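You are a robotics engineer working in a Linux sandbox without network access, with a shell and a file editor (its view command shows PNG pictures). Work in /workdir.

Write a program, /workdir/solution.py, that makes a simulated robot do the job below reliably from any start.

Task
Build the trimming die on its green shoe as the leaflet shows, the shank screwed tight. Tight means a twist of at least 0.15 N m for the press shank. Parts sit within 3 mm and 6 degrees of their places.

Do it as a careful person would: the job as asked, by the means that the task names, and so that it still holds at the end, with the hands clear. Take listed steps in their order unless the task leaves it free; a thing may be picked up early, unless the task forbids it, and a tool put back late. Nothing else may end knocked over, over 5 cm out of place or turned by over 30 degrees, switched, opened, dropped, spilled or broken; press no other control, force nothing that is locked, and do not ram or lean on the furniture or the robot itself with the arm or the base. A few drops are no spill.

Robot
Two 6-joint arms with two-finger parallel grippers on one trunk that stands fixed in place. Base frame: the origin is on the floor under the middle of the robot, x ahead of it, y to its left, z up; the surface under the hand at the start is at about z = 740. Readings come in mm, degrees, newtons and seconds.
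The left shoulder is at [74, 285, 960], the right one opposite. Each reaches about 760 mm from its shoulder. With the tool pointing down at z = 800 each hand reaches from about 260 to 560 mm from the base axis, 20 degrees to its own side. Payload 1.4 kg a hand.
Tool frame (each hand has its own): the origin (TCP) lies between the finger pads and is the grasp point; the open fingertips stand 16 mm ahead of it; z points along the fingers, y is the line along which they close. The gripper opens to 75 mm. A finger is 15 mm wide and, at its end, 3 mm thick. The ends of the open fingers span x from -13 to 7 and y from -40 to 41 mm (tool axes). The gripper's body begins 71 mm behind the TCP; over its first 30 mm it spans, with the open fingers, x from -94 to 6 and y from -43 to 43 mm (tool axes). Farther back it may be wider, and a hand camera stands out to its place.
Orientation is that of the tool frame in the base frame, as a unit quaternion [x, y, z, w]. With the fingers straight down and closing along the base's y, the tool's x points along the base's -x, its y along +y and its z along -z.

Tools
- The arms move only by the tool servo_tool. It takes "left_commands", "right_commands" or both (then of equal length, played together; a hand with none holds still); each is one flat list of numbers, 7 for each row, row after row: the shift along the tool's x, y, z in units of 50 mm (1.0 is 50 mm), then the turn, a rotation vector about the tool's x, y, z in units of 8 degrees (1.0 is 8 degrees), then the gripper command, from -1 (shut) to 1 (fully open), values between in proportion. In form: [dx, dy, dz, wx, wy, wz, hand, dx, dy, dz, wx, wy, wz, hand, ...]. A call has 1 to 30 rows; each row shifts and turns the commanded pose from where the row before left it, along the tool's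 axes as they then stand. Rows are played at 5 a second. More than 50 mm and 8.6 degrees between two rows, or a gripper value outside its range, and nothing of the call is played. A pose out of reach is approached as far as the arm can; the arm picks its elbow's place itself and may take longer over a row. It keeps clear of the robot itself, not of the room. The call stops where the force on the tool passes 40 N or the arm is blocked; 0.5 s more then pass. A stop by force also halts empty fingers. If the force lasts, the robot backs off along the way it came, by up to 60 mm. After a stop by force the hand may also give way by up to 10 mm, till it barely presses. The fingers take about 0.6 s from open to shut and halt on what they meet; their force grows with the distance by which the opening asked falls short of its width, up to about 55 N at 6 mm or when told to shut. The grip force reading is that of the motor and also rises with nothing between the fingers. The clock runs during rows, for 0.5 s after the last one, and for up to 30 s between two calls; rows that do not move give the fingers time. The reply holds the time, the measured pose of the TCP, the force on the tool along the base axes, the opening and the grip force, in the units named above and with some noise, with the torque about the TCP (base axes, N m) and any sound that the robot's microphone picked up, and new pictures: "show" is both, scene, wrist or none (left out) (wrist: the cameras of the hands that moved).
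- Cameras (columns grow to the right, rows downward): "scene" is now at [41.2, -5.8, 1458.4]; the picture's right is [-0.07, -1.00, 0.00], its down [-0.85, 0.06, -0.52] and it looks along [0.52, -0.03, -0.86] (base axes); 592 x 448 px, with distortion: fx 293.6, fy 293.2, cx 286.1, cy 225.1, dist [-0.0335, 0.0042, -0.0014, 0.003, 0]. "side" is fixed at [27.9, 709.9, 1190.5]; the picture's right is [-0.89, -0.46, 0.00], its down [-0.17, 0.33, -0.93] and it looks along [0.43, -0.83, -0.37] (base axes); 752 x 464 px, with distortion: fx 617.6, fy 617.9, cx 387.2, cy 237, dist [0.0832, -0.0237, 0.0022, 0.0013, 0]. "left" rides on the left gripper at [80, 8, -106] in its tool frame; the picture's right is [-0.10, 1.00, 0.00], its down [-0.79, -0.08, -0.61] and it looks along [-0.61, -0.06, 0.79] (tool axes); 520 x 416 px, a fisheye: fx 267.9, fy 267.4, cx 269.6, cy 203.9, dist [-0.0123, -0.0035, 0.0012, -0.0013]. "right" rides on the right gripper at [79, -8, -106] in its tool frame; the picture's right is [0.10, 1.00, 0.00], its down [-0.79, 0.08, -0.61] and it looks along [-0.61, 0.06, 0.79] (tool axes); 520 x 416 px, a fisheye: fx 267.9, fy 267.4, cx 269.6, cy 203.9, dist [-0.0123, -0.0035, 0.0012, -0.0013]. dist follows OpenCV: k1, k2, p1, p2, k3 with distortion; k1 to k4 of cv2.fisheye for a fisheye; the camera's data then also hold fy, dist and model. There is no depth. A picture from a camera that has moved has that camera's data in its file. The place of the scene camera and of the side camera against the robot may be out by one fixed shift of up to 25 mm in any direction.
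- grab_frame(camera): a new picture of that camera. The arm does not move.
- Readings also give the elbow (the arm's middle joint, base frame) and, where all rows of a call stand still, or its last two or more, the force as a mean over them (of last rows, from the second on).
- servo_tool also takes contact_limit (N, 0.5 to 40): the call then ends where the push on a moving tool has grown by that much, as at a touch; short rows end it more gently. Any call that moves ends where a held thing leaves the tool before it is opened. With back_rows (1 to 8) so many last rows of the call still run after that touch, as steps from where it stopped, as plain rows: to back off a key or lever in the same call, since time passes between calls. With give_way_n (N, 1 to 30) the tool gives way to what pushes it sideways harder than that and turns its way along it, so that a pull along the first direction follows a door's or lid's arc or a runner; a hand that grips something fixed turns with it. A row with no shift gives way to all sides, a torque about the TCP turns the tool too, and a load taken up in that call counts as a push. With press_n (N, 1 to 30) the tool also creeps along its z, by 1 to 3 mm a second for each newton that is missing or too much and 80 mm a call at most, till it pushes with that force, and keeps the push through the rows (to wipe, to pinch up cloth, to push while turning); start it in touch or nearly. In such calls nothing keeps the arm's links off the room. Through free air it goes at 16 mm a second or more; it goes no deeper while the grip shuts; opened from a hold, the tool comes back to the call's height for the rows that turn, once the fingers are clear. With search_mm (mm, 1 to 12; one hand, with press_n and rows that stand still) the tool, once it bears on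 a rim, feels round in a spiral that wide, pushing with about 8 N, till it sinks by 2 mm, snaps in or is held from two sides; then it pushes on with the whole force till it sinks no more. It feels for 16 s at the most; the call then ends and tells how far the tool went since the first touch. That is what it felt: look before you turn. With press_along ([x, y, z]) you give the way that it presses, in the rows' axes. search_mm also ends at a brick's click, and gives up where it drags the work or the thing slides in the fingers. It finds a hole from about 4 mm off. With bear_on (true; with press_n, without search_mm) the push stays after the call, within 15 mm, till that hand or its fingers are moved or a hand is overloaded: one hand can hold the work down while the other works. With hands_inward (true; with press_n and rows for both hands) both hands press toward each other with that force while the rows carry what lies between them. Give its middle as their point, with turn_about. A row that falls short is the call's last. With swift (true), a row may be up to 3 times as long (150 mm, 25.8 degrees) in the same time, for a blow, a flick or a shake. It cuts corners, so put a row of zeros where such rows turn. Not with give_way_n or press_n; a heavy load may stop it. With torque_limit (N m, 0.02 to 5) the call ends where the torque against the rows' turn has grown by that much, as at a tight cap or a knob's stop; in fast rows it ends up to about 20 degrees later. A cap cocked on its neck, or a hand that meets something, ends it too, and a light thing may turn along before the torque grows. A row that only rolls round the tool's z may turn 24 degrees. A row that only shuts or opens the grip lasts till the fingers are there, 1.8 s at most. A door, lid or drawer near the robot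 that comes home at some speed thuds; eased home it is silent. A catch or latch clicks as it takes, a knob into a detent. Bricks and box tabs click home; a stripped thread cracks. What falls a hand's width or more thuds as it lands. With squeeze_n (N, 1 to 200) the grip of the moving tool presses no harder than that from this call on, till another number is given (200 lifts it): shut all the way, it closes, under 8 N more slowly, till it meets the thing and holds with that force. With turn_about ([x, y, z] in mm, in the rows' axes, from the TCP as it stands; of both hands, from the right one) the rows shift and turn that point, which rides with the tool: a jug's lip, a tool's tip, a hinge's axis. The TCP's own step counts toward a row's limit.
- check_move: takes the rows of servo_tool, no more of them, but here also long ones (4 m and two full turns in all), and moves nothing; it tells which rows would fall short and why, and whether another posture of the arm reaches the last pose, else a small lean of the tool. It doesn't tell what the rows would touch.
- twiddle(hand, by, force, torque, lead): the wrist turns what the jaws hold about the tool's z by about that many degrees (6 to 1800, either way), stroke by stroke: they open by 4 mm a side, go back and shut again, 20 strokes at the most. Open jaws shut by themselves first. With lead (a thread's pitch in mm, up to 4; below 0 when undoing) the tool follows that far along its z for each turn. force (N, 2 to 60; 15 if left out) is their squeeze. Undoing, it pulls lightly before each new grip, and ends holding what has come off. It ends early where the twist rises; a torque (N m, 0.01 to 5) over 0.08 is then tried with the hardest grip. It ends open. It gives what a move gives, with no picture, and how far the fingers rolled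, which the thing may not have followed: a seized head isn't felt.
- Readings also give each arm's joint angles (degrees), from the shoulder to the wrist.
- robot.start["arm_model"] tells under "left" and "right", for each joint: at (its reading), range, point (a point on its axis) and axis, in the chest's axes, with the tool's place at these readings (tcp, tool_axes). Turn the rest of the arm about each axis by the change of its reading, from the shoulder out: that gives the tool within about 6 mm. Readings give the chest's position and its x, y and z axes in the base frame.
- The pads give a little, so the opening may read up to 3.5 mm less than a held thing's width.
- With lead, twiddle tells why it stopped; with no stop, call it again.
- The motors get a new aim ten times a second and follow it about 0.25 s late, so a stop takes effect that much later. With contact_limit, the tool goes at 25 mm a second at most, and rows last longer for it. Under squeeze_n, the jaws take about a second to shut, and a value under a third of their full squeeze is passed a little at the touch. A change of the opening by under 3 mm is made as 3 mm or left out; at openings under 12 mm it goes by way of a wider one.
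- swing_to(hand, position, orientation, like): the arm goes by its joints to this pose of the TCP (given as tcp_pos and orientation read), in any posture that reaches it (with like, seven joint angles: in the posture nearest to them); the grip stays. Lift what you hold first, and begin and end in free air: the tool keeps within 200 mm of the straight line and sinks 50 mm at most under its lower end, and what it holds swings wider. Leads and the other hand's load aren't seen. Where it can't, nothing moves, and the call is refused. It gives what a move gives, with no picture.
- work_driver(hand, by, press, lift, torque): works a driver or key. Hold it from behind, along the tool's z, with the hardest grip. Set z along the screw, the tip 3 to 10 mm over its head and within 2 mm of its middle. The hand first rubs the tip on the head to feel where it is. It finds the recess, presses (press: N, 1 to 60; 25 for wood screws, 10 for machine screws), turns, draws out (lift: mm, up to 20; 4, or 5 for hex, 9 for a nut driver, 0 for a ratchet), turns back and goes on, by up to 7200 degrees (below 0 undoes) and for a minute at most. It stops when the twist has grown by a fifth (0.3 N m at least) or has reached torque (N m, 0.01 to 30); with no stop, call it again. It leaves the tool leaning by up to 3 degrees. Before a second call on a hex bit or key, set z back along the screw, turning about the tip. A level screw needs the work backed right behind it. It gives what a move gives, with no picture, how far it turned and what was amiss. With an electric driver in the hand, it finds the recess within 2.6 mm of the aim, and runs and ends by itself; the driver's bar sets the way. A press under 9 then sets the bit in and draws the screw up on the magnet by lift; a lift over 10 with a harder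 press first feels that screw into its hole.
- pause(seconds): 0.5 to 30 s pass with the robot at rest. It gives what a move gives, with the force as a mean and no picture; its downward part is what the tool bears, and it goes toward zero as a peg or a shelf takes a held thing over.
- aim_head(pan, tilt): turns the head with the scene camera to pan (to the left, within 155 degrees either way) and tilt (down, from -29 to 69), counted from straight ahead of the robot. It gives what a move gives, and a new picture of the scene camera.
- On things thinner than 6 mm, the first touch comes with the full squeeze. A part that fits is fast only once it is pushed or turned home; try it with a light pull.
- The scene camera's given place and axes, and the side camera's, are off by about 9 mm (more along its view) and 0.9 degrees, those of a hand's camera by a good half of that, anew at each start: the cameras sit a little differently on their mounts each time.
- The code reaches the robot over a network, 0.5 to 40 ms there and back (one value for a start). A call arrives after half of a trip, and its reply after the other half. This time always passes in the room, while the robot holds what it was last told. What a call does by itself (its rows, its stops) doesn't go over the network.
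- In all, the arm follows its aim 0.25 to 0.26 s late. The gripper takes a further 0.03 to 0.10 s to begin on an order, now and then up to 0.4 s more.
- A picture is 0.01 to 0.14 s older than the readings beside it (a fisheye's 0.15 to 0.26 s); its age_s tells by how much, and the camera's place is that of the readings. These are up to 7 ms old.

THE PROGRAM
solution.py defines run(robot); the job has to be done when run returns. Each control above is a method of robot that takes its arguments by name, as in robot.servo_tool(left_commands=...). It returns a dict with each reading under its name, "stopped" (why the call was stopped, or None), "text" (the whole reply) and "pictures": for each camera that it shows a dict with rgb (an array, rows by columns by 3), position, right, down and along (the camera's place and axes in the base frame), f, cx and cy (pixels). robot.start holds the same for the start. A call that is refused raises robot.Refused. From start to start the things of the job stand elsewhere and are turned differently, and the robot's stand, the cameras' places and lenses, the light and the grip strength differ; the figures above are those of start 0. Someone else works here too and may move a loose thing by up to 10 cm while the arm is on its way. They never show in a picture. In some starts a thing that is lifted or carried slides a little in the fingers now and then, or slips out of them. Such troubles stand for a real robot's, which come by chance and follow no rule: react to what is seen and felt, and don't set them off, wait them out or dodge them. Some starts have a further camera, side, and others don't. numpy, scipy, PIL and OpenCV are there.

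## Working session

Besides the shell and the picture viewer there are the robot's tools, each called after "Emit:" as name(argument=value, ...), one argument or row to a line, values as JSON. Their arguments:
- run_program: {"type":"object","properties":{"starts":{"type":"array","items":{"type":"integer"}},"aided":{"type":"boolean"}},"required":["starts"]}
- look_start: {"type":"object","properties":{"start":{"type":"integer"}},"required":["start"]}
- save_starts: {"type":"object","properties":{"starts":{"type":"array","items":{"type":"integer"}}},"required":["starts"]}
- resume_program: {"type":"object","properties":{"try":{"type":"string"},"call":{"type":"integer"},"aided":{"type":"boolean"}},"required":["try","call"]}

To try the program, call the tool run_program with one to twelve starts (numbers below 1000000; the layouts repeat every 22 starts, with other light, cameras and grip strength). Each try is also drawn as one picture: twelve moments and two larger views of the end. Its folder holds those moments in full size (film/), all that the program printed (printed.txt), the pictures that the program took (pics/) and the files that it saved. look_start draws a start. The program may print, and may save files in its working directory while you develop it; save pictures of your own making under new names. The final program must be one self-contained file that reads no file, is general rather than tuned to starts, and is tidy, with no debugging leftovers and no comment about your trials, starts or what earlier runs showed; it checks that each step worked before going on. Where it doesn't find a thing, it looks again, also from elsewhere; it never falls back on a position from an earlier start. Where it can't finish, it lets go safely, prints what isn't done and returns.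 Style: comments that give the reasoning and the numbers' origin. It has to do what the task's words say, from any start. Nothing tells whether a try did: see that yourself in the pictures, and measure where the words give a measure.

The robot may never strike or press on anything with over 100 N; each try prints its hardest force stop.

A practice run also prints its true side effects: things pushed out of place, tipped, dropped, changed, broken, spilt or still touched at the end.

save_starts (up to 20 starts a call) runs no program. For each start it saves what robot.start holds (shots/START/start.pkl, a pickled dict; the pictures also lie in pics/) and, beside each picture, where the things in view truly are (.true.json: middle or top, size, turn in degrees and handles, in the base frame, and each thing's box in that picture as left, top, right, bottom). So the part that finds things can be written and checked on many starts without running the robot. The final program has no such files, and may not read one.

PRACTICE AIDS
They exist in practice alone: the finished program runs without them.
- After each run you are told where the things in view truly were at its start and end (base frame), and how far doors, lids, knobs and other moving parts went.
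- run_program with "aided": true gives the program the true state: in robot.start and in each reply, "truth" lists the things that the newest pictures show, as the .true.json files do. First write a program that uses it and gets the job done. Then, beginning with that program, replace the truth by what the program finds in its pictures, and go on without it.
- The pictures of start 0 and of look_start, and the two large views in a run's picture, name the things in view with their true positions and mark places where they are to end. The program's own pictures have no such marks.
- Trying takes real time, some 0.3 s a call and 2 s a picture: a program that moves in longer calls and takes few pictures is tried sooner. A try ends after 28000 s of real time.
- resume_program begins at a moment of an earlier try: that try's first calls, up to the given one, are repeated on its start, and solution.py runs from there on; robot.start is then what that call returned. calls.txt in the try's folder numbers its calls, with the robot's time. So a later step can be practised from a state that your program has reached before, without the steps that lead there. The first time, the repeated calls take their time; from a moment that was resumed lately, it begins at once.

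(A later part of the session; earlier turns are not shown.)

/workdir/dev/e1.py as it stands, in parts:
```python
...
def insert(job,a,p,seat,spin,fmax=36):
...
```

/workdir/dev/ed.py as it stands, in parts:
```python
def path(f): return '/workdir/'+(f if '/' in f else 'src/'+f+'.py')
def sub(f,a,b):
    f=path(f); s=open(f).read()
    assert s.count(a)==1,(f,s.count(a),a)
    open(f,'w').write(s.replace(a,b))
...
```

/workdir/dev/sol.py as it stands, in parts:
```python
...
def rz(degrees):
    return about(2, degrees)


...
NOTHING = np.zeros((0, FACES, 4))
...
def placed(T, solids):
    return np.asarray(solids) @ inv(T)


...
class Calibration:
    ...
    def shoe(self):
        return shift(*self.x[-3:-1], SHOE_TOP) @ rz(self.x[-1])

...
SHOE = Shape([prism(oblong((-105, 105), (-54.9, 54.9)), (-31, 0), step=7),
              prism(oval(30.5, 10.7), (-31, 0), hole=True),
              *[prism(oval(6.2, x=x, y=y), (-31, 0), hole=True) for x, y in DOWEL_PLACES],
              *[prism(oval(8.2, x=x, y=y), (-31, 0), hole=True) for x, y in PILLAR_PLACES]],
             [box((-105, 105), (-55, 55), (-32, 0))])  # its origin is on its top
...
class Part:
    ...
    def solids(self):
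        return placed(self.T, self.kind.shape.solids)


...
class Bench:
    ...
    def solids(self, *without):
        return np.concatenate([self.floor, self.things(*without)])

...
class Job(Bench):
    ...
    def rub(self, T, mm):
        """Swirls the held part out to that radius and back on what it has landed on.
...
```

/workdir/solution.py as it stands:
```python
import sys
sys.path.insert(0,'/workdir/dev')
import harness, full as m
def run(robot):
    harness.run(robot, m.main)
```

```bash
cd /workdir && cat src/i_job.py
```

```text
# ---------------------------------------------------------------------------
# The job
# ---------------------------------------------------------------------------

NO_LOAD = (0.0, np.zeros(3))
FULL_SQUEEZE = 200  # the value of squeeze_n that lifts its limit
TIGHT = 0.15  # N m, as the task asks
THREAD_MM, THREAD_DEGREES = 5.0, 1100.0  # how far the shank goes down its stud, as seen, and the turn that it takes


class Missing(Trouble):
    """A part is not where it was thought to be."""

    def __init__(self, part, reason, shots=()):
        super().__init__(f"the {part.kind.name} {reason}")
        self.part, self.shots = part, shots


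class Job(Bench):
    def __init__(self, robot):
        super().__init__(robot)
        self.grip, self.skew, self.tight = None, 0.0, False  # skew is the lean with which the held part was taken
        self.tried, self.failed = None, []  # the tool pose aimed at last, and those that came to nothing for this part

    # -- Choosing the next move --

    def plan(self, parts, ignored=(), away_from=None):
        """The next move for one of some like parts. If a spot is given, it only takes the part away from there."""
        kind, gone = parts[0].kind, [*ignored, *(parts if len(parts) == 1 else ())]
        goals = [(seat, self.calibration.shoe() @ seat) for seat in self.free_seats(kind)]
        if kind is BLOCK:  # the far one goes first, since it may have to lean over the other's seat
            goals = [max(goals, key=lambda goal: goal[1][0, 3])]
        barred = NOTHING if away_from is None else [drum(100, (0, 800), None, *away_from[:2])]
        return next_move(self.arms, kind, [(part, self.solids(part, *ignored)) for part in parts],
                         resting_places(kind, self.mat, np.r_[self.things(*gone), barred]), goals,
                         self.solids(*gone), self.failed, away_from is None)

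    def make_room(self, part, away_from=None, worth=np.inf):
        """A move for a neighbour, such as a pillar in the rack, without which a part's moves cost less than that."""
        def hindrance(other):
            return 2 * carry(other.T, other.kind.corners)[:, 2].max() - norm((other.T - part.T)[:2, 3])

        loose = [other for other in self.parts if other.seat is None and other is not part]
        near = sorted(loose, key=hindrance, reverse=True)[:4]
        for count, other in enumerate(near, 1):
            move = self.plan([part], near[:count], away_from)
            if move and move.cost < worth:
                return self.plan([other], away_from=part.T[:3, 3])

    def fetch_early(self):
        """A move for a part that the hand will no longer get at once the die has grown beside it."""
        def cost(part, solids):
            options = [Stances(arm, part.kind, part.T, solids, 30, part.kind.likes) for arm in self.arms]
            return best_hold(part.kind, options)[0]

        shoe, bare = self.calibration.shoe(), self.solids(*self.parts)
        for part in self.parts:
            if part.seat is None and part.kind not in (PIN, BLOCK) and norm((part.T - shoe)[:2, 3]) < 220:
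                earlier = KINDS[:KINDS.index(part.kind)]
                die = [placed(shoe @ seat, kind.shape.solids) for kind in earlier for seat in kind.seats]
                if cost(part, np.concatenate([bare, *die])) > cost(part, bare) + 1.5 * MOVE_COST:
                    move = self.plan([part], away_from=part.T[:3, 3]) or self.make_room(part, part.T[:3, 3])
                    if move:
                        return move

    def choose(self, kind):
        loose = self.of_kind(kind, built=False)
        move = kind is PIN and len(self.failed) < 3 and self.fetch_early() or self.plan(loose)
        if move and len(self.failed) < 2:
            return move
        worth = move.cost - MOVE_COST if move else np.inf
        return next(filter(None, (self.make_room(part, worth=worth) for part in loose)), move)

    # -- Taking and holding a part --

    def held_pose(self):
        return self.arm.tool() @ self.in_hand

    def bring(self, T, pace, rest=2, push=0.0, free=False):
        """Moves the held part straight to pose T, leaning on it with that many newtons."""
        most = self.arm.strength(self.arm.q)
        self.arm.load = (np.clip(self.held.kind.weight - push, -most, most), self.in_hand[:3, 3])
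        self.must(self.arm.glide(T @ inv(self.in_hand), pace, rest, free=free))

    def sight(self, part, shots, cov):
        return Fit(shots, part.kind.shape, part.T, cov, self.things(part))

    def verify(self, part, complaint):
        """The pose of a loose part from close by. A poor likeness will do only after several fresh looks."""
        shots = [self.look()]
        fit = self.sight(part, shots, doubt(part.T, 3, 3, part.leaning))
        if fit.score < (0.3 if len(self.failed) < 3 else 0.2):
            raise Missing(part, complaint, shots)
        if part.kind.round:  # how far the fit has turned it about its axis means nothing
            return moved_to(turn_onto(part.T[:3, 2], fit.T[:3, 2]) @ part.T, fit.T[:3, 3])
        return fit.T

    def shut_on(self, kind, grip, squeeze=FULL_SQUEEZE):
        """The pads give, so the opening may read up to 3.5 mm short; on a bush they may also meet the flange."""
        self.arm.grip = -1.0
        self.must(self.arm.play([], 5, squeeze_n=squeeze))
        widest = kind.widths.max() if kind is BUSH else kind.widths[grip]
        return kind.widths[grip] - 4.5 < self.arm.gap < widest + 2.5

    def approach(self, stances, grip, part):
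        """Opens the hand and brings it near a part; gives the turn after which the part looks as that grip expects."""
        self.use(stances.arm)
        self.arm.set_opening(part.kind.gaps[grip])
        self.tried = stances.tools(grip, stances.like(grip))
        self.go(self.arm.joints_for(self.tried @ shift(z=-HOVER)))
        return stances.likes[stances.like(grip)]

    def widest_gap(self, part, grip, tool):
        """The fingers open wider than planned where that takes them no nearer to anything else."""
        def worth(gap):
            balls, way = hand_balls(gap), tool @ shift(z=[0, -22])
            rooms = [ball_clearance(planes[None], way, balls).min() for planes in self.solids(part)]
            return gap / 20 + np.minimum(rooms, JAW_ROOM).sum()

        return max(np.minimum(part.kind.gaps[grip] + (0, 4, 8), WIDE_OPEN), key=worth)

    def grasp(self, part, grip, tool):
        """Takes the open fingers to a tool pose and shuts them on the part."""
        arm, kind = self.arm, part.kind
        gap = self.widest_gap(part, grip, tool)
        arm.set_opening(gap)
        for _ in range(2):
            self.must(arm.reach(tool @ shift(z=-22), 0.5) and arm.glide(tool, 0.15, 2, free=False))
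            if (inv(tool) @ arm.tool())[2, 3] > -4.5:  # or else a finger has landed on something
                break
        if not self.shut_on(kind, grip):
            self.let_go(gap)
            raise Missing(part, "is not between the fingers")
        # The jaws centre and square what they close on; in their own plane it stays where it stood.
        miss = step_of(inv(arm.tool()) @ tool) * (1, 0, 1, 0, 1, 0)
        self.held, self.in_hand, self.grip = part, step_pose(miss) @ inv(tool) @ part.T, grip

    def pick(self, move):
        part = move.part
        like = self.approach(move.source, move.grip, part)
        part.T = self.verify(part, "is not where it was") @ like
        self.grasp(part, move.grip, part.T @ part.kind.grips[move.grip])
        self.skew = move.source.leans[move.source.like(move.grip)]
        self.bring(shift(z=45) @ self.held_pose(), 0.3, 3, free=True)

    def check_hold(self):
        """Looks how the part lies between the pads. It may have slid down, and one that leant may have turned."""
        part, shot, restate = self.held, self.look(), step_in(inv(self.in_hand))
        noise, cov = (restate @ spread(mm, 0.3, mm, 0.4, degrees, 0.4) @ restate.T
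                      for mm, degrees in ((1, 1.2), (0.7, 2.5 if part.leaning else 0.6)))
        cov = cov + spread(0, 0, 0, 0.6 * self.skew, 0, 0)  # a thin plate may not have been squared by the jaws
        T, fits = part.T, {}
        # A rod looks the same when it has slid along itself; that is found out by touch.
        for drop in (0,) if part.kind in RODS else (0, 4, 7, 10):
            part.T = shift(z=-drop) @ T
            fits[drop] = self.sight(part, [shot], cov + noise)
        drop = max(fits, key=lambda drop: fits[drop].score - 0.1 * (drop > 0))
        self.note_slide(drop)
        fit = fits[drop]
        if fit.score > 0.25 and (part.leaning or drop or self.skew):
            step = kalman(cov, fit.rows, fit.values, np.eye(6) + fit.rows @ noise @ fit.rows.T)[0]
            self.in_hand = self.in_hand @ step_pose(step)

    def note_slide(self, drop):
        self.in_hand = inv(self.arm.tool()) @ shift(z=-drop) @ self.held_pose()

    def let_go(self, gap):
        if self.held:
            self.held.T, self.held = self.held_pose(), None
        self.arm.set_opening(gap)
        self.arm.load = NO_LOAD
        self.arm.glide(self.arm.tool(), 0.2, 4, free=False)
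        self.arm.glide(self.arm.tool() @ shift(z=-HOVER), 0.4, 3)

    def set_down(self, target):
        part, goal = self.held, target.poses[target.like(self.grip)]
        self.tried = goal @ inv(self.in_hand)
        self.go(self.arm.stretch_to(shift(z=25) @ self.tried))
        self.check_hold()
        self.bring(shift(z=6) @ goal, 0.25, 1)
        self.bring(shift(z=-1) @ goal, 0.1)
        self.bring(shift(z=-1) @ goal, 0.1, push=2)
        self.let_go(part.kind.gaps[self.grip])
        rest = target.T @ target.spins[target.like(self.grip)]
        part.T, part.leaning = moved_to(rest, np.r_[part.T[:2, 3], rest[2, 3]]), 0.05 < abs(rest[2, 2]) < 0.5
        part.T = self.verify(part, "did not stay where it was set down")

    # -- Building a part in --

    def rub(self, T, mm):
        """Swirls the held part out to that radius and back on what it has landed on.

        It is twisted as well, since the holes of a flat part have to meet their guides all at once.
        """
        t = np.linspace(0, np.pi, 49)
        radius = mm * np.sin(t)
        poses = shift(radius * np.cos(6 * t), radius * np.sin(6 * t)) @ T @ rz(1.5 * np.sin(8 * t))
        self.must(self.arm.follow(self.arm.stretch_to(poses @ inv(self.in_hand)), 0.125, 2, free=False))

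    def seek(self, goal, pecks=14):
        """Sets the part down lightly, each time where its guide is now likeliest to be, until it sinks in.

        It gives the part's shift from where the guide was thought to be.
        """
        kind = self.held.kind
        off = lambda: (self.held_pose() - goal)[:3, 3]
        grid = np.stack(np.meshgrid(*[np.arange(-8, 8.1, 0.5)] * 2), -1).reshape(-1, 2)
        chance = (1 + norm(grid) ** 2 / 5) ** -2  # the calibration is mostly good to 2 mm, but has long tails
        caught = lambda at: 1 / (1 + (norm(grid - at[..., None, :]) / 1.8) ** 4)  # play and chamfers make 1.8 mm
        drift = landed = np.zeros(2)
        for count in range(pecks):
            aim, low = grid[(caught(grid) @ chance).argmax()], off()[2]
            at = lambda z: shift(*aim - drift, kind.lead + z) @ goal
            self.bring(at(8), 0.25, 1, free=not count)
            if count and off()[2] < low + 3:
                self.bring(at(12), 0.25, 2)
                if off()[2] < low + 3.5:  # it is caught and will not come up
                    return landed / 2
            # A command far below the surface would make the part skid; a push that is fed forward does not.
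            self.bring(at(-1), 0.1, 1)
            landed = off()[:2]
            levels = [off()[2]]
            for step, push in enumerate((3.0, 10.0, 16.0) if kind.round else (3.0, 3.0)):
                if step and not kind.round:
                    self.rub(at(-2), 2.0)
                else:
                    self.bring(at(-2), 0.1, push=push)
                levels.append(off()[2])
                if levels[-1] < kind.lead - 4.5:  # deeper than an error of the arm's height could feign
                    return off()[:2] / 4 + landed / 4
                if step and levels[-2] - levels[-1] < 0.7:
                    break
            if levels[2] > kind.lead + 3.5:  # it lands early, so it hangs lower than was thought
                self.note_slide(levels[2] - kind.lead - 1)
            chance *= 1 - 0.9 * caught((landed + off()[:2]) / 2)
            drift = drift + 0.6 * (landed - aim)
        raise Trouble(f"the {kind.name} did not go in")

    def press(self, goal, least):
        """Takes the held part down to its seat, pushing harder wherever it sticks and with least newtons at the end.

        A rod is moved by force alone, since a command far below it would also bend it sideways. Other
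        parts may land on a second rim on the way, as a bush does on its plate, and are rubbed off that.
        """
        kind = self.held.kind
        off = lambda: (self.held_pose() - goal)[:3, 3]
        if kind in RODS:
            push, stride, swirls = max(kind.weight - self.arm.load[0], 8), 3, []
        else:
            push, stride, swirls = 1.0, 22, [4.5, 2.5]
        left, aside = off()[2], np.zeros(2)
        while True:
            self.bring(shift(*aside, max(left - stride, min(left - 1, -1))) @ goal, 0.2, push=push)
            before, left = left, off()[2]
            aside = np.clip(aside - 0.5 * off()[:2], -4, 4)
            if before - left >= 1:
                continue
            if left > 5.5 and push > 3 and swirls:
                self.rub(shift(z=left - 2) @ goal, swirls.pop())
                left, aside = off()[2], np.zeros(2)
            elif push < (kind.push if left > 1 else least):
                push, stride = min(push + 3, kind.push), 3
            else:
                return

    def lower(self, goal, least):
        """Takes the held part from the mouth of its guide to its seat, and lets go of it there."""
        kind = self.held.kind
        left = lambda: (self.held_pose() - goal)[2, 3]
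        with suppress(Stopped):  # a part that slips home all at once stops the arm; a look at it will tell
            self.press(goal, least)
        self.bring(shift(z=max(left(), 0)) @ goal, 0.1, push=1)
        if left() > max(kind.lead - 6, 10):
            raise Trouble(f"the {kind.name} is stuck at the mouth of its guide")
        self.let_go(kind.gaps[self.grip])

    def leant(self, T):
        """Pose T for the held part, with no more lean than the arm needs to get it there."""
        kind, arm = self.held.kind, self.arm
        leans = np.arange(kind.leans.min(), kind.leans.max() + 0.1, 0.5)
        room = np.min([arm.room(arm.joints_for(shift(z=height) @ T @ rx(leans) @ inv(self.in_hand)), kind.weight)
                       for height in (2, kind.lead + 8)], 0)
        return T @ rx(leans[np.argmin((leans / 2) ** 2 + 6 / np.maximum(room, 0.1))])

    def build_in(self, target):
        part, kind = self.held, self.held.kind
        goal = lambda: self.leant(self.calibration.shoe() @ target.seat @ target.spins[target.like(self.grip)])
        self.tried = goal() @ inv(self.in_hand)
        self.go(raised(self.arm, shift(z=kind.lead + 8) @ self.tried, 14))
        self.check_hold()
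        self.lower(shift(*self.seek(goal())) @ goal(), 0.6 * kind.push)
        part.seat, part.pushes = target.seat, 0
        self.check_seat(part)

    def take_again(self, part, offset, higher=0.0):
        """Grips a built-in part that is off its seat by that pose; gives the pose that it should have."""
        kind, seat = part.kind, lambda: self.calibration.shoe() @ part.seat
        T = shift(z=higher) @ seat() @ offset
        options = [Stances(arm, kind, T, self.solids(part), 5, kind.spins, kind.leans) for arm in self.arms]
        for stances in options:
            stances.shun(self.failed)
            stances.prefer_strength()
        _, grip, stances = best_hold(kind, options)
        if stances is None:
            raise Trouble(f"the {kind.name} cannot be taken again")
        spin = self.approach(stances, grip, part)
        self.look()
        part.T = seat() @ offset @ spin
        self.grasp(part, grip, shift(z=higher) @ part.T @ kind.grips[grip])
        return seat() @ spin

    def push_home(self, part):
        """Takes a part that stands proud again, a little higher up, and pushes it with the whole force."""
        part.pushes += 1
        goal = self.take_again(part, shift(z=part.proud), 2.0 * part.kind.tight)
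        seat, part.seat = part.seat, None
        if part.pushes > 2:
            raise Trouble(f"the {part.kind.name} does not go home and has to come out again")
        self.lower(goal, part.kind.push)
        part.seat = seat
        self.check_seat(part)

    def set_square(self, part):
        """Tightening twists the punch and its plate as far as their play allows; this turns one of them back."""
        level, bias = np.array([1, 1, 0, 0, 0, 1]), np.zeros(6)
        for count in range(4):
            shots = self.circle(part.T[:3, 3], 2, (190, 280))
            fit = self.sight(part, shots, spread(1.5, 1.5, 0.7, 0.5, 0.5, 3))
            miss = step_of(inv(part.T) @ fit.T) * level
            ends = norm(carry(step_pose(miss), part.kind.corners) - part.kind.corners).max()
            if fit.score < 0.2 or ends < 1.8 or count == 3:  # the task allows 3 mm, and the fit may be out by 1
                return
            bias -= 0.7 * miss * (count > 0)  # what is left after a try is an error of the hand's pose
            goal = self.take_again(part, step_pose(miss))
            spin, seat, part.seat = inv(self.calibration.shoe() @ part.seat) @ goal, part.seat, None
            goal, lead = goal @ inv(spin) @ step_pose(bias) @ spin, np.zeros(6)
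            try:
                for _ in range(4):
                    self.bring(goal @ step_pose(lead), 0.1, push=part.kind.weight)
                    lead -= 0.8 * step_of(inv(goal) @ self.held_pose()) * level
                self.let_go(part.kind.gaps[self.grip])
            finally:
                part.seat = seat
                self.update_poses()

    def find_on_guide(self, part, seat, shots):
        """How well the shots show a part on the way down to a seat, and how far above the seat."""
        fits, play = [], 0.6 + seat[2, 3] / 80  # the pillars rock by a degree or two
        for height in np.arange(0.5 + min(part.proud, 0), part.kind.lead, 3.5):
            part.T = self.calibration.shoe() @ seat @ shift(z=height)
            fit = self.sight(part, shots, spread(play, play, 1.5, 1, 1, 1))
            fits.append((fit.score - 0.08 * (height > 5), (inv(self.calibration.shoe() @ seat) @ fit.T)[2, 3]))
            if height > 3 and max(fits)[0] > 0.45:
                break
        return max(fits)

    def check_seat(self, part):
        score, proud = self.find_on_guide(part, part.seat, [self.look()] + self.side_view(part))
        part.proud = max(proud, 0)
        self.update_poses()
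        if score < 0.2:
            raise Missing(part, "is not on its seat")

    def tighten(self, shank):
        """Screws the shank down in strokes of the wrist, until the fingers slip on it under enough twist."""
        options = [Stances(arm, SHANK, shank.T, self.solids(shank), 10, SHANK.spins) for arm in self.arms]
        for stances in options:
            stances.shun(self.failed)
            stances.prefer_long_strokes()
        stances = min(options, key=lambda stances: (stances.best + SHANK.costs).min())
        arm, grip = stances.arm, (stances.best + SHANK.costs).argmin()
        first, span = 15 * stances.like(grip), stances.strokes[grip, stances.like(grip)]
        tools = lambda: shank.T @ rz(np.linspace(first, first - span, 12)) @ SHANK.grips[grip]
        twist = lambda: arm.reply[f"{arm.name}_torque"][2]
        self.approach(stances, grip, shank)
        self.look()
        self.must(arm.reach(tools()[0] @ shift(z=-25), 0.5) and arm.glide(tools()[0], 0.2, 2))
        self.must(arm.follow(arm.joints_for(tools()), 0.8, 2))
        friction = twist()  # what the wrist reads after a stroke through the air
        squeeze, twists, tight = 38, [0.0], False  # so gentle a grip slips before it can overdo the twist
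        for turn in np.arange(span, 3 * THREAD_DEGREES, span):
            self.must(arm.follow(arm.joints_for(tools()[::-1]), 1.0, 2))
            if not self.shut_on(SHANK, grip, squeeze):
                self.let_go(SHANK.gaps[grip])
                raise Missing(shank, "is not between the fingers")
            arm.load = (-2.0, np.zeros(3))  # a light push starts the thread
            self.must(arm.follow(arm.joints_for(tools()), 0.8, 2, free=False))
            twists.append(twist() - friction)
            shank.proud = max(shank.proud - THREAD_MM * span / THREAD_DEGREES, -THREAD_MM)
            self.update_poses()
            arm.load = NO_LOAD
            arm.set_opening(SHANK.gaps[grip])
            self.must(arm.glide(arm.tool(), 0.2, 3, free=False))
            # A reading is good to 0.03 N m, so two in a row have to pass the mark, and by a good margin.
            tight = min(twists[-2:]) > (1.35 if squeeze == FULL_SQUEEZE else 2) * TIGHT
            if tight:
                break
            if min(twists[-2:]) > TIGHT or turn > 1.45 * THREAD_DEGREES:
                squeeze = FULL_SQUEEZE
        self.let_go(SHANK.gaps[grip])
        if not tight:
            raise Trouble("the shank does not get tight")
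        self.tight = True

    # -- The whole job --

    def holds(self):
        return self.held is not None and self.arm.gap > self.held.kind.widths[self.grip] - 5

    def step(self, kind):
        if not self.of_kind(kind, built=False) and not self.search(kind):
            raise Trouble(f"no {kind.name} is to be seen")
        move = self.choose(kind)
        if move is None:
            raise Missing(self.of_kind(kind, built=False)[0], "is out of reach")
        self.pick(move)
        (self.set_down if move.target.seat is None else self.build_in)(move.target)

    def put_aside(self):
        """Frees the hand of a part that did not go in, so that it can be taken afresh."""
        kind, T = self.held.kind, self.held_pose()
        seats = [self.calibration.shoe() @ seat for seat in kind.seats]
        mouths = [seat[2, 3] + kind.lead for seat in seats if norm((seat - T)[:2, 3]) < 15]
        clear = moved_to(T, np.r_[T[:2, 3], max([T[2, 3] + 5] + [mouth + 18 for mouth in mouths])])
        for pull in (0, 4, 8, 13, 18, 23, 28):  # by small steps, since the arm leaps as the part comes loose
            if any(self.held_pose()[2, 3] < mouth + 3 for mouth in mouths):
                self.bring(clear, 0.25, 3, push=-pull)
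        self.bring(clear, 0.25, 3, free=True)
        targets = [Stances(self.arm, kind, T, self.solids(self.held), 30, kind.likes)
                   for T in resting_places(kind, self.mat, self.things(self.held))]
        for target in targets:
            target.shun(self.failed)
            target.check(np.array([self.grip]))
        self.set_down(min(targets, key=lambda target: target.best[self.grip]))

    def find_again(self, part, near_shoe, close_ups=()):
        """A part that was lost over its guide may have fallen down to its seat; otherwise it lies somewhere about."""
        kind, spot, part.seat = part.kind, part.T[:3, 3], None
        self.parts.remove(part)
        if near_shoe:
            shots = self.circle(self.calibration.shoe()[:3, 3] + 30 * UP, 3)
            for seat in self.free_seats(kind):
                score, proud = self.find_on_guide(part, seat, shots)
                if score > 0.35:
                    part.seat, part.proud = seat, max(proud, 0)
                    self.parts.append(part)
                    return self.update_poses()
        self.search(kind, spot, close_ups)

    def recover(self, trouble):
        lost = self.held or trouble.part
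        if self.holds():  # it may have been taken for lying another way round, so it gets a fresh look
            self.put_aside()
            return self.find_again(lost, False)
        if self.held:
            self.let_go(self.held.kind.gaps[self.grip])
        elif isinstance(trouble, Stopped):
            self.let_go(min(self.arm.gap + 6, WIDE_OPEN))
        if lost:
            self.find_again(lost, norm((lost.T - self.calibration.shoe())[:2, 3]) < 100, trouble.shots)

    def build(self):
        """Goes on for as long as every few troubles are followed by some progress."""
        trouble, troubles, most = None, 0, 0
        while not self.tight:
            kind = next((kind for kind in KINDS if self.free_seats(kind)), None)
            built = [part for part in self.parts if part.seat is not None]
            # The task allows 3 mm. A part that may sit tight is pushed sooner, and the less the oftener it was.
            proud = [part for part in built if part.proud > (1.5 + 0.6 * part.pushes if part.kind.tight else 2.7)]
            if len(built) > most:
                troubles, most, self.failed = 0, len(built), []
            try:
                if trouble:
                    self.recover(trouble)
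                elif proud:
                    self.push_home(proud[0])
                elif kind:
                    self.step(kind)
                else:
                    self.tighten(self.of_kind(SHANK, built=True)[0])
                trouble = None
            except Trouble as new:
                trouble, troubles = new, troubles + 1
                if self.tried is not None:
                    self.failed.append(self.tried)
                if troubles > 12:
                    raise

    def finish(self):
        """The die is complete by now, so a trouble here is no reason to take anything out again."""
        for part in self.of_kind(PLATE, built=True) + self.of_kind(PUNCH, built=True):
            for _ in range(2):
                try:
                    self.set_square(part)
                    break
                except Trouble:
                    self.failed.append(self.tried)
                    self.let_go(min(self.arm.gap + 2 * JAW_ROOM, WIDE_OPEN))
            else:
                print(f"The {part.kind.name} may still be twisted.")

    def withdraw(self):
        """Sets down what the hand still holds, and takes the arm out of the way."""
        with suppress(Trouble):
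            if self.holds():
                self.put_aside()
        if self.held:
            with suppress(Trouble):  # the last resort: down onto whatever is under it
                points = carry(self.held_pose(), self.held.kind.points)
                fall = (points[:, 2] - ground(self.solids(self.held), points)).min()
                self.bring(shift(z=-max(fall, 0)) @ self.held_pose(), 0.1)
            self.let_go(self.held.kind.gaps[self.grip])
        if self.arm:
            try:
                self.go(PARK)
            except Trouble:
                self.arm.glide(shift(z=80) @ self.arm.tool(), 0.3, 2)


def run(robot):
    job = Job(robot)
    try:
        job.take_stock()
        job.build()
        job.finish()
        print("The die is built and its shank is tight.")
    except (Trouble, robot.Refused, np.linalg.LinAlgError) as trouble:
        missing = [f"{len(job.free_seats(kind))} x {kind.name}" for kind in KINDS if job.free_seats(kind)]
        print(f"Not finished: {trouble}. Not built in: {', '.join(missing) or 'nothing'}.",
              "" if job.tight else "The shank is not tight.")
    finally:
        job.withdraw()
```

```bash
cd /workdir && cat src/h_bench.py src/f_find.py; cat dev/sum.sh; cat build.py
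```

```text
# ---------------------------------------------------------------------------
# The bench: what stands where, and how the arms get about on it and look at it
# ---------------------------------------------------------------------------

PARK = np.array([-60.0, 5, 80, 80, 90, 0])  # swung out to the arm's own side, out of the head camera's view
# Views that cover all that a hand can reach on its own side: the spot looked at, and the spot under the camera.
VIEWS = ((290, 130, 290, 130), (290, 430, 290, 430), (430, 450, 400, 520), (600, 450, 520, 470), (720, 330, 560, 330),
         (560, 200, 500, 230), (430, 280, 330, 280), (400, 20, 380, 60), (640, 60, 480, 140))
ALL_PARTS = box((-500, 2000), (-2000, 2000), (0, 900))  # nothing but the leaflet stands higher
OPEN_HAND = hand_balls(WIDE_OPEN)


class Trouble(Exception):
    """A step has not gone as planned."""

    part, shots = None, ()  # a part that has to be looked for, and pictures that may show it


class Stopped(Trouble):
    """The arm has not got where it was sent."""


class Bench:
    def __init__(self, robot):
        self.robot, self.calibration = robot, Calibration()
        self.arms = [Arm(robot, name, self.calibration) for name in SIDES]
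        self.arm = None  # only one arm is over the bench at a time
        self.parts, self.held, self.in_hand = [], None, None  # in_hand is the held part's pose in the tool frame
        self.mat, self.greens, self.searches = None, {}, 0
        self.floor, self.leaflet, self.holders = np.r_[BODY, [ALL_PARTS]], NOTHING, NOTHING

    def things(self, *without):
        return np.concatenate([self.leaflet, self.holders, placed(self.calibration.shoe(), SHOE.solids)]
                              + [part.solids() for part in self.parts if part not in without])

    def solids(self, *without):
        return np.concatenate([self.floor, self.things(*without)])

    def of_kind(self, kind, built):
        return [part for part in self.parts if part.kind is kind and (part.seat is not None) == built]

    def free_seats(self, kind):
        return [seat for seat in kind.seats if not any(seat is part.seat for part in self.parts)]

    def use(self, arm):
        if self.arm not in (arm, None):
            self.go(PARK, 0)
        self.arm = arm

    def must(self, moved):
        if not moved:
            raise Stopped(f"the arm did not get there: {self.arm.stop}")

    def go(self, q, rest=3):
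        balls = hand_balls(WIDE_OPEN * (self.arm.grip + 1) / 2 if self.held is None else self.arm.gap)
        if self.held:
            points = carry(self.in_hand, self.held.kind.points)
            balls = np.r_[balls, np.c_[points, np.zeros(len(points))]]
        for margin in (14, 8, 4) if np.isfinite(q).all() else ():
            path = route(self.arm, q, self.solids(self.held), balls, margin)
            if path:
                return self.must(self.arm.follow(path, 0.7 if self.held else 1.0, rest))
        raise Trouble("no clear way for the arm")

    def update_poses(self):
        for part in self.parts:
            if part.seat is not None:
                part.T = self.calibration.shoe() @ part.seat @ shift(z=part.proud)
        if self.held:
            self.held.T = self.arm.tool() @ self.in_hand

    def look(self):
        """A picture from the hand, which also serves to calibrate if the shoe is in it."""
        shot = self.arm.shoot()
        self.update_poses()
        shot.shoe = self.calibration.learn_from_shoe(
            shot, np.concatenate([self.holders] + [part.solids() for part in self.parts]))
        self.update_poses()
        return shot

    def views(self, target, ranges, aside, high=True):
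        """Postures from which the arm in use sees a spot, and the camera's places."""
        q, eyes = viewpoints(self.arm, target, ranges, aside, 3000)
        good = arm_clearance(self.arm, q, np.r_[self.solids(), [ALL_PARTS] if high else NOTHING], OPEN_HAND) > 15
        good &= ~hidden(np.r_[BODY, self.leaflet], target, eyes)
        return q[good], eyes[good]

    def tour(self, postures):
        """Takes the arm through some postures, each time to the nearest that is left."""
        postures = list(postures)
        while postures:
            try:
                self.go(postures.pop(np.argmin([travel(q, self.arm.q) for q in postures])))
                yield
            except Trouble:
                continue  # the other views will have to do

    def calibrate(self):
        """Eight pictures of the shoe from postures as different as can be; two of them also show the fingers."""
        arm, shoe = self.arm, self.calibration.shoe()[:3, 3]
        q, eyes = self.views(shoe, (200, 430), 25)
        good = (angle(eyes - shoe, UP) < 52) & (eyes[:, 0] < shoe[0] + 40)
        q, eyes = q[good], eyes[good]
        chosen = [np.argmin(angle(eyes - shoe, UP) + abs(norm(eyes - shoe) - 300) / 5)]
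        while len(chosen) < 8:
            chosen.append(norm(q[:, None] - q[chosen]).min(1).argmax())
        self.go(q[chosen[0]], 0)  # the plainest view comes first, while the errors are largest
        shots = []
        for _ in self.tour(q[chosen]):
            shots.append(arm.shoot())
            if len(shots) <= 2:
                self.calibration.learn_from_fingers(arm, shots[-1])
                shots[-1].T = self.calibration.camera(*shots[-1].taken)
            shots[-1].shoe = self.calibration.learn_from_shoe(shots[-1])
            arm.set_opening(20 if len(shots) == 1 else WIDE_OPEN)
        if sum(shot.shoe.used for shot in shots) < 5:
            raise Trouble("the hand cameras do not find the shoe")
        return shots

    def sweep(self, aside=(0, 0, 0)):
        """Pictures of the bench on the side of the arm in use, from that far aside of the usual places."""
        postures = []
        for x, y, eye_x, eye_y in VIEWS:
            q, eyes = self.views(np.array([x, y * self.arm.side, MAT_TOP]), (280, 380), 12)
            if len(q):
                eye = np.add((eye_x, eye_y * self.arm.side, 1050), aside)
                postures.append(q[np.argmin(norm(eyes - eye) + 0.3 * travel(q, self.arm.q))])
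        return [self.look() for _ in self.tour(postures)]

    def circle(self, spot, count, ranges=(220, 320), slant=40, high=True):
        """Pictures of a spot from directions as different as can be, with the arm on its side."""
        self.use(self.arms[0] if spot[1] > 0 else self.arms[1])
        self.arm.set_opening(WIDE_OPEN)
        q, eyes = self.views(spot, ranges, 12, high)
        if not len(q):
            return []
        ways = unit(eyes - spot)
        penalty = np.maximum(angle(ways, UP) - slant, 0) + 0.03 * travel(q, self.arm.q)
        chosen = [np.argmin(penalty + 0.3 * abs(angle(ways, UP) - slant / 2))]
        while len(chosen) < count:
            chosen.append(np.argmax(angle(ways[:, None], ways[chosen]).min(1) - 2 * penalty))
        return [self.look() for _ in self.tour(q[chosen])]

    def side_view(self, part):
        """A picture of a built-in part from so low that its height shows, and from another side than the hand's now."""
        self.update_poses()
        self.arm.set_opening(WIDE_OPEN)
        points = carry(part.T, part.kind.points)
        top, others = points[points[:, 2] > points[:, 2].max() - 2], self.things(part)
        spot, eye = top.mean(0), self.calibration.camera(*self.arm.state())[:3, 3]
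        q, eyes = self.views(spot, (170, 260), 15, high=False)
        cost = (abs(angle(eyes - spot, UP) - 48) / 4 + np.maximum(45 - angle(eyes - spot, eye - spot), 0) / 5
                + travel(q, self.arm.q) / 25)
        best = np.argsort(cost)[:12]
        cost = [cost[k] + 8 * hidden(others, eyes[k], top + UP).mean() for k in best]
        return [self.look() for _ in self.tour(q[best[np.argsort(cost)[:1]]])]

    def survey(self, shots, supports=NOTHING):
        for shot in shots:
            shot.T = self.calibration.camera(*shot.taken)
            shot.ignore(self.leaflet)
        return Survey(shots, self.greens, self.mat, np.r_[placed(self.mat, MAT.solids), supports],
                      np.r_[self.leaflet, self.holders, placed(self.calibration.shoe(), SHOE.solids)])

    def find_shoe(self):
        """The head camera's best picture of the shoe, and the shoe's pose by that picture."""
        sightings = []
        for pan, tilt in ((0, 58), (20, 50), (-20, 50)):
            shot = Shot(self.robot.aim_head(pan=pan, tilt=tilt)["pictures"]["scene"])
            guess = find_green(shot, SHOE, SHOE_TOP, np.arange(0, 180, 6), (88, 99))
            fit = Fit([shot], SHOE, guess, spread(9, 9, 3, 1, 1, 5))
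            sightings.append((fit.score, shot, fit.T))
            if fit.score > 0.45:
                break
        return max(sightings, key=lambda sighting: sighting[0])[1:]

    def take_stock(self):
        """Finds the shoe with the head, calibrates on it, and then finds all else with the hands."""
        for arm in self.arms:
            arm.set_opening(WIDE_OPEN)
            arm.follow([PARK])
        overview, shoe = self.find_shoe()
        self.calibration.set_shoe(shoe, 15, 2.5)  # the head camera's place is no better known than that
        # Until it is found, the leaflet is taken to stand anywhere behind the shoe.
        self.leaflet = np.array([box((shoe[0, 3] + 70, 2000), shoe[1, 3] + np.array([-220, 220]), (0, 975))])
        shots = []
        for arm in self.arms:
            self.use(arm)
            shots += self.calibrate() + self.sweep()
        self.find_fixtures(shots, shift(*(self.calibration.shoe() - shoe)[:2, 3])
                           @ find_green(overview, MAT, MAT_TOP, np.arange(-24, 25, 3), (55, 85)))
        survey = self.survey(shots)
        # Large and coloured parts come first, so that no small steel part is taken for a piece of them.
        for kind in (PLATE, STRIPPER, COLLAR, SPRING, BUSH, PUNCH, BLOCK, SHANK, PILLAR, PIN):
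            self.add_parts(survey, kind, self.within(140))
        self.find_battens(survey)

    def find_fixtures(self, shots, mat):
        shoe = placed(self.calibration.shoe(), SHOE.solids)
        self.mat = Fit(shots[::2], MAT, mat, spread(9, 9, 0.1, 0.01, 0.01, 2), shoe).T
        spots = carry(self.mat, [(x, y, 0) for x in range(-120, 121, 12) for y in range(-390, 391, 12)])
        for side in SIDES.values():
            colours = [sample(chroma(shot.rgb), shot.pixel(spots[view_worth(shot, spots, shoe) > 0]))
                       for shot in shots if shot.taken[0] == side]
            self.greens[side] = np.median(np.vstack(colours), 0)
        self.leaflet = self.holders = NOTHING
        survey, behind_mat = self.survey(shots), carry(inv(self.mat), PLAN)[..., 0] > 120
        leaflet = survey.fixture(LEAFLET, "grey", 6, np.arange(-20, 21, 4), behind_mat,
                                 spread(10, 30, 0.1, 0.01, 0.5, 3))
        rack = survey.fixture(RACK, "wood", 22, np.arange(-90, 270, 10), self.within(-30),
                              spread(4, 4, 0.5, 0.01, 0.01, 5))
        self.leaflet, self.holders = placed(leaflet.T, LEAFLET.solids), placed(rack.T, RACK.solids)
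        self.floor = np.r_[BODY, [box((160, 2000), (-2000, 2000), (0, TABLE_TOP - BRUSH))],
                           placed(shift(z=-BRUSH) @ self.mat, MAT.solids)]

    def find_battens(self, survey):
        allowed = self.within(-30) & (distance_to(survey.blockers, survey.ground + UP) > 55)
        battens = survey.fixture(BATTENS, "wood", 8, np.arange(-30, 31, 5), allowed,
                                 spread(4, 4, 0.5, 0.01, 0.01, 3), self.things())
        self.holders = np.r_[self.holders, placed(battens.T, BATTENS.solids)]

    def within(self, margin):
        """The spots of the plan that are on the mat, or by that much beside it."""
        return (abs(carry(inv(self.mat), PLAN)[..., :2]) < MAT_HALF + margin).all(-1)

    def add_parts(self, survey, kind, allowed, least=FAINT_FIND):
        missing = len(kind.seats) - sum(part.kind is kind for part in self.parts)
        # In front of the mat the table ends within 85 mm, and the floor beyond is as grey as steel.
        allowed = allowed & (carry(inv(self.mat), PLAN)[..., 0] > -MAT_HALF[0] - 85)
        others = np.concatenate([NOTHING] + [part.solids() for part in self.parts])
        found = survey.parts(kind, missing, others, allowed, least)
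        self.parts += found
        return found

    def search(self, kind, spot=None, close_ups=()):
        """Looks for a lost part around a spot and, failing a clear find there, all over the bench."""
        under = np.concatenate([placed(self.calibration.shoe(), SHOE.solids), NOTHING if kind.propped else self.holders]
                               + [part.solids() for part in self.parts if part.seat is not None and not part.kind.round])
        shots = list(close_ups)
        if spot is not None:  # it may have been moved by 100 mm, or have rolled farther
            shots += self.circle(np.r_[spot[:2], MAT_TOP], 5)
            if self.add_parts(self.survey(shots, under), kind, norm(PLAN[..., :2] - spot[:2]) < 170, CLEAR_FIND):
                return True
        self.searches += 1
        for arm in self.arms:
            self.use(arm)
            arm.set_opening(WIDE_OPEN)
            shots += self.sweep(carry(rz(137 * self.searches), (min(25 * self.searches, 90), 0, 0)))
        return bool(self.add_parts(self.survey(shots, under), kind, self.within(300)))
# ---------------------------------------------------------------------------
# Finding things. Many shots vote on the colour at each spot above the bench; patches of a
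# thing's colour and outline are candidates, and a fit of its edges confirms and places them.
# ---------------------------------------------------------------------------

CELL = 3.0  # a quarter of the thinnest part; the plan is a grid of such cells over all that the hands reach
PLAN = np.stack(np.meshgrid(np.arange(165, 840, CELL), np.arange(-660, 661, CELL), [0.0], indexing="ij"), -1)[:, :, 0]
# (log red/green, log blue/green), less the mat's in the same camera, which cancels its colour cast.
COLOURS = {"green": (-0.03, 0), "wood": (0.36, -0.18), "grey": (0.21, 0.15), "blue": (-0.19, 0.63),
           "red": (0.95, 0), "yellow": (0.38, -0.75), "orange": (0.6, -0.27)}
# A part in plain view ranks over 0.5; a cloth's hem or the table's edge may reach 0.45, and so may shiny steel.
CLEAR_FIND, FAINT_FIND = 0.5, 0.3


def chroma(rgb):
    light = np.log(cv2.GaussianBlur(rgb, (0, 0), 0.7).astype(np.float32) + 10)
    return light[..., ::2] - light[..., 1:2]


def view_worth(shot, points, blockers=()):
    """How well a shot shows points: by nearness and steepness, and 0 where they are out of its sight."""
    to_eye = shot.T[:3, 3] - points
    worth = np.maximum(unit(to_eye)[:, 2] - 0.25, 0) * (300 / norm(to_eye)) ** 3
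    at = np.nonzero(worth > 0.015)[0]
    at = at[shot.shows(points[at])]
    seen = np.zeros(len(points))
    seen[at] = worth[at] * ~hidden(blockers, shot.T[:3, 3], points[at], grow=-3)
    return seen


def best_views(shots, point, blockers=(), count=5):
    worth = np.array([view_worth(shot, point[None], blockers)[0] for shot in shots])
    return [shots[k] for k in np.argsort(-worth)[:count] if worth[k] > 0]


def patches(values, solids, heights, yaws, count, allowed=True, rim=14.0):
    """Where in the plan the outline of some solids stands out most against a rim around it, as (contrast, pose)."""
    reach = -solids[..., 3].min() * 1.42 + rim
    span = CELL * np.arange(-(reach // CELL), reach // CELL + 1)
    grid = np.stack(np.meshgrid(span, span, heights, indexing="ij"), -1)
    contrasts = []
    for yaw in yaws:
        apart = distance_to(placed(rz(yaw), solids), grid).min(-1)
        inside, around = np.clip(0.5 - apart / CELL, 0, 1), (apart > 2) & (apart < 2 + rim)
        contrasts.append(cv2.filter2D(values, -1, inside / inside.sum() - around / around.sum()))
    best, turn, found = np.where(allowed, np.max(contrasts, 0), -1), np.argmax(contrasts, 0), []
    for _ in range(count):
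        at = np.unravel_index(best.argmax(), best.shape)
        found.append((best[at], shift(*PLAN[at]) @ rz(yaws[turn[at]])))
        best[norm(PLAN - PLAN[at]) < 4 + 0.4 * reach] = -1
    return found


def find_green(shot, shape, level, yaws, percentiles):
    """In the head camera's picture the shoe is the greenest 3 % of the plan, and the mat the next 20 %."""
    green = sample(chroma(shot.rgb), shot.pixel(PLAN + level * UP)) @ (-0.67, -0.33)
    _, T = patches(np.clip(green, *np.percentile(green, percentiles)), shape.solids, [-1], yaws, 1, rim=20)[0]
    return shift(z=level) @ T


def ground(solids, points):
    """The height of the highest of some solids under each point, or else the table's."""
    level = np.full(np.shape(points)[:-1], TABLE_TOP)
    for planes in solids:
        z, up = -(points[..., :2] @ planes[:, :2].T + planes[:, 3]) / (planes[:, 2] + 1e-9), planes[:, 2] > -1e-9
        top = z[..., up].min(-1)
        level = np.where((top > level) & (top > z[..., ~up].max(-1)), top, level)
    return level


def settle(kind, T, supports, axis):
    """Lets a part down onto the supports; astride an edge along that axis it tips for as long as its middle sinks."""
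    poses = moved_to(steps_poses(np.outer(np.radians(np.arange(-44, 45, 2)), np.r_[0, 0, 0, axis])) @ T, T[:3, 3])
    points = carry(poses, kind.points)
    lift, k = (ground(supports, points) - points[..., 2]).max(1), len(poses) // 2
    for step in (-1, 1):
        while 0 < k < len(poses) - 1 and lift[k + step] < lift[k] - 0.02:
            k += step
    return shift(z=lift[k]) @ poses[k]


def doubt(T, mm, degrees, leaning):
    """How far off a part's pose may be; one that lies flat can only shift and turn on its support."""
    tilt = 4 if leaning else 0.7
    return in_frame(T, spread(mm, mm, 2 if leaning else 0.7, tilt, tilt, degrees))


class Survey:
    """What some shots show of the bench. Parts may lie on the supports; the blockers hide what is behind them."""

    def __init__(self, shots, greens, mat, supports, blockers):
        self.shots, self.mat, self.supports, self.blockers, self.shares = shots, mat, supports, blockers, {}
        self.ground = PLAN + ground(supports, PLAN)[..., None] * UP
        self.labels = []
        for shot in shots:
            colour = chroma(shot.rgb) - greens[shot.taken[0]]
            misses = [((colour - np.float32(c)) ** 2).sum(-1) for c in COLOURS.values()]
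            self.labels.append(np.argmin(misses, 0).astype(np.uint8))

    def share(self, colour, height):
        """For each spot of the plan, the share of the shots that show that colour so high above the bench."""
        height = 6 * round(height / 6)
        if height not in self.shares:
            points = self.ground.reshape(-1, 3) + height * UP
            votes = np.zeros((len(COLOURS), len(points)), np.float32)
            for shot, labels in zip(self.shots, self.labels):
                worth = view_worth(shot, points, self.blockers)
                at = np.nonzero(worth)[0]
                u, v = np.round(shot.pixel(points[at])).astype(int).T
                votes[labels[v, u], at] += worth[at]
            self.shares[height] = (votes / (votes.sum(0) + 0.03)).reshape(-1, *PLAN.shape[:2])
        return self.shares[height][list(COLOURS).index(colour)]

    def fixture(self, shape, colour, height, yaws, allowed, cov, others=NOTHING):
        """The best fit of a thing that stands on the bench and has its origin there."""
        _, T = patches(self.share(colour, height), shape.solids, [height - 2], yaws, 1, allowed)[0]
        T = shift(z=ground(self.supports, T[:3, 3])) @ T
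        views = best_views(self.shots, T[:3, 3] + height * UP, count=8)
        return Fit(views, shape, T, cov, np.concatenate([self.blockers, others]))

    def parts(self, kind, count, others, allowed, least):
        """Up to that many parts of a kind whose rank is over the least, the likeliest first."""
        found, blockers = [], np.concatenate([self.blockers, others])
        for rest in kind.stands:
            lying = abs(rest[2, 2]) < 0.5
            height = rest[2, 3] + 5 if lying else carry(rest, kind.corners)[:, 2].max()
            free = allowed & (distance_to(blockers, self.ground + max(height - 3, 4) * UP) > 3)
            yaws = np.arange(0, 180, 10 if lying or not kind.round else 180)
            # An outline does not tell a part's ends apart, and a squat one does not even tell its direction.
            sides = np.ptp(carry(rest, kind.corners)[:, :2], axis=0)
            period = 360 if len(kind.spins) == 1 or (lying and not kind.flips) else 180
            ends = range(0, period, 30 if lying and sides.max() < 1.6 * sides.min() else 180)
            for contrast, T in patches(self.share(kind.colour, height), placed(rest, kind.shape.solids),
                                       np.arange(3, height, 6), yaws, 2 * count + 8, free):
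                if contrast > 0.15:
                    fits = [self.confirm(kind, T @ rz(end) @ rest, blockers) for end in ends]
                    fit = max(fits, key=lambda fit: fit.score)
                    points = carry(fit.T, kind.points)
                    # It has to be in view, and neither inside another part nor under the table's top.
                    if fit.count > 40 and distance_to(others, points).min() > -3 and points[:, 2].min() > TABLE_TOP - 5:
                        fit.rank = (fit.score + 0.4 * contrast) * (0.5 + 0.5 * self.stands_out(fit))
                        fit.rank *= min(fit.count / 120, 1) ** 0.5  # a few edges may match by chance
                        found.append(fit)
        parts = []
        for fit in sorted(found, key=lambda fit: -fit.rank):
            if fit.rank > least and all(norm((fit.T - part.T)[:3, 3]) > 14 for part in parts):
                sunk = 0 if fit.leaning else max((fit.guess - fit.T)[2, 3], 0)  # into what it lies on
                parts.append(Part(kind, shift(z=sunk) @ fit.T, fit.leaning))
        return parts[:count]

    def stands_out(self, fit):
        """The share of a fit's outline that has bare bench (green or wood) beside it."""
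        beside = [cv2.remap(self.labels[self.shots.index(s.shot)], np.float32(s.uv + 4 * s.normals)[None], None,
                            cv2.INTER_NEAREST)[0, s.outline] for s in fit.sights]
        return np.mean(np.r_[np.hstack(beside), 9] < 2)

    def confirm(self, kind, T, blockers):
        """The best fit among the ways in which a part may have settled within a few millimetres of a candidate."""
        propped = carry(T, kind.corners)[:, 2].min()  # by the rack or the battens
        fits = []
        for aside in (0, -3, 3, -7, 7):
            for across, along in (self.mat[:3, :2].T, self.mat[:3, 1::-1].T):
                guess = shift(z=propped) @ settle(kind, shift(*aside * across) @ T, self.supports, along)
                if all(angle(guess[2, :3], fit.guess[2, :3]) > 5 or abs(guess - fit.guess)[2, 3] > 3 for fit in fits):
                    leaning = angle(guess[2, :3], T[2, :3]) > 1 or 0.05 < abs(T[2, 2]) < 0.5
                    fits.append(Fit(best_views(self.shots, guess[:3, 3], blockers), kind.shape, guess,
                                    doubt(guess, 3, 6, leaning), blockers))
                    fits[-1].guess, fits[-1].leaning = guess, leaning
        return max(fits, key=lambda fit: fit.score - 0.04 * fit.leaning)
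#!/bin/bash
# what was unusual, one paragraph per start
cd /workdir; python3 dev/sum.py "$@"
import glob,sys,os,shutil,time
src='\n\n'.join(open(f).read().rstrip('\n')+'\n' for f in sorted(glob.glob('/workdir/src/*.py')))
open('/workdir/dev/sol.py','w').write(src)
if len(sys.argv)>1:
    if sys.argv[1]=='final': open('/workdir/solution.py','w').write(src)
    else: open('/workdir/solution.py','w').write("import sys\nsys.path.insert(0,'/workdir/dev')\nimport harness, %s as m\ndef run(robot):\n    harness.run(robot, m.main)\n"%sys.argv[1])
print(src.count('\n'),'lines')
```

```bash
cd /workdir && cp -r src tmp/src_039b && cat dev/ed.py && python3 - <<'E'
import sys; sys.path.insert(0,'dev')
from ed import *
sub('i_job','''    def rub(self, T, mm):''','''    def rub(self, T, mm, degrees=1.5):''')
sub('i_job','''@ T @ rz(1.5 * np.sin(8 * t))''','''@ T @ rz(degrees * np.sin(8 * t))''')
sub('i_job','''                    self.rub(at(-2), 2.0)
''','''                    self.rub(at(-2), 2.0, min(1.5 + 0.4 * count, 3.5))
''')
sub('h_bench','''        under = np.concatenate([placed(self.calibration.shoe(), SHOE.solids), NOTHING if kind.propped else self.holders]
                               + [part.solids() for part in self.parts if part.seat is not None and not part.kind.round])
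''','''        die = [part.solids() for part in self.parts if part.seat is not None and not part.kind.round]
        holders = NOTHING if kind.propped else self.holders
        under = np.concatenate([placed(self.calibration.shoe(), SHOE.solids), holders, *die])
''')
E
awk 'length>120 {print FILENAME": "FNR}' src/*.py; python3 build.py full; cat dev/full.py; du -sh runs
```

```text
def path(f): return '/workdir/'+(f if '/' in f else 'src/'+f+'.py')
def sub(f,a,b):
    f=path(f); s=open(f).read()
    assert s.count(a)==1,(f,s.count(a),a)
    open(f,'w').write(s.replace(a,b))
def between(f,a,b,new):
    """replace from a up to (not including) b; b=None: to the end"""
    f=path(f); s=open(f).read(); assert s.count(a)==1,(f,s.count(a),a); i=s.index(a); j=len(s) if b is None else s.index(b,i+1)
    open(f,'w').write(s[:i]+new+s[j:])
2348 lines
from tr import *
def main(robot):
    job=restore(robot); fresh=job is None; job=JOB[0]=job or Job(robot)
    if fresh: job.take_stock(); log('shoe',fmt(job.calibration.x[-3:]))
    until=open('/workdir/dev/until.txt').read().strip()
    if until: del KINDS[[short(k) for k in KINDS].index(until)+1:]; sol.Job.of_kind_=Job.of_kind; Job.tighten=lambda job,s:setattr(job,'tight',True); Job.of_kind=lambda job,k,built:[0] if k is SHANK and built else job.of_kind_(k,built)
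    try: job.build(); job.finish(); print('done')
    except Trouble as t: print('GAVE UP',t); log('! GAVE UP',t)
    job.withdraw()
4.6G	runs
```

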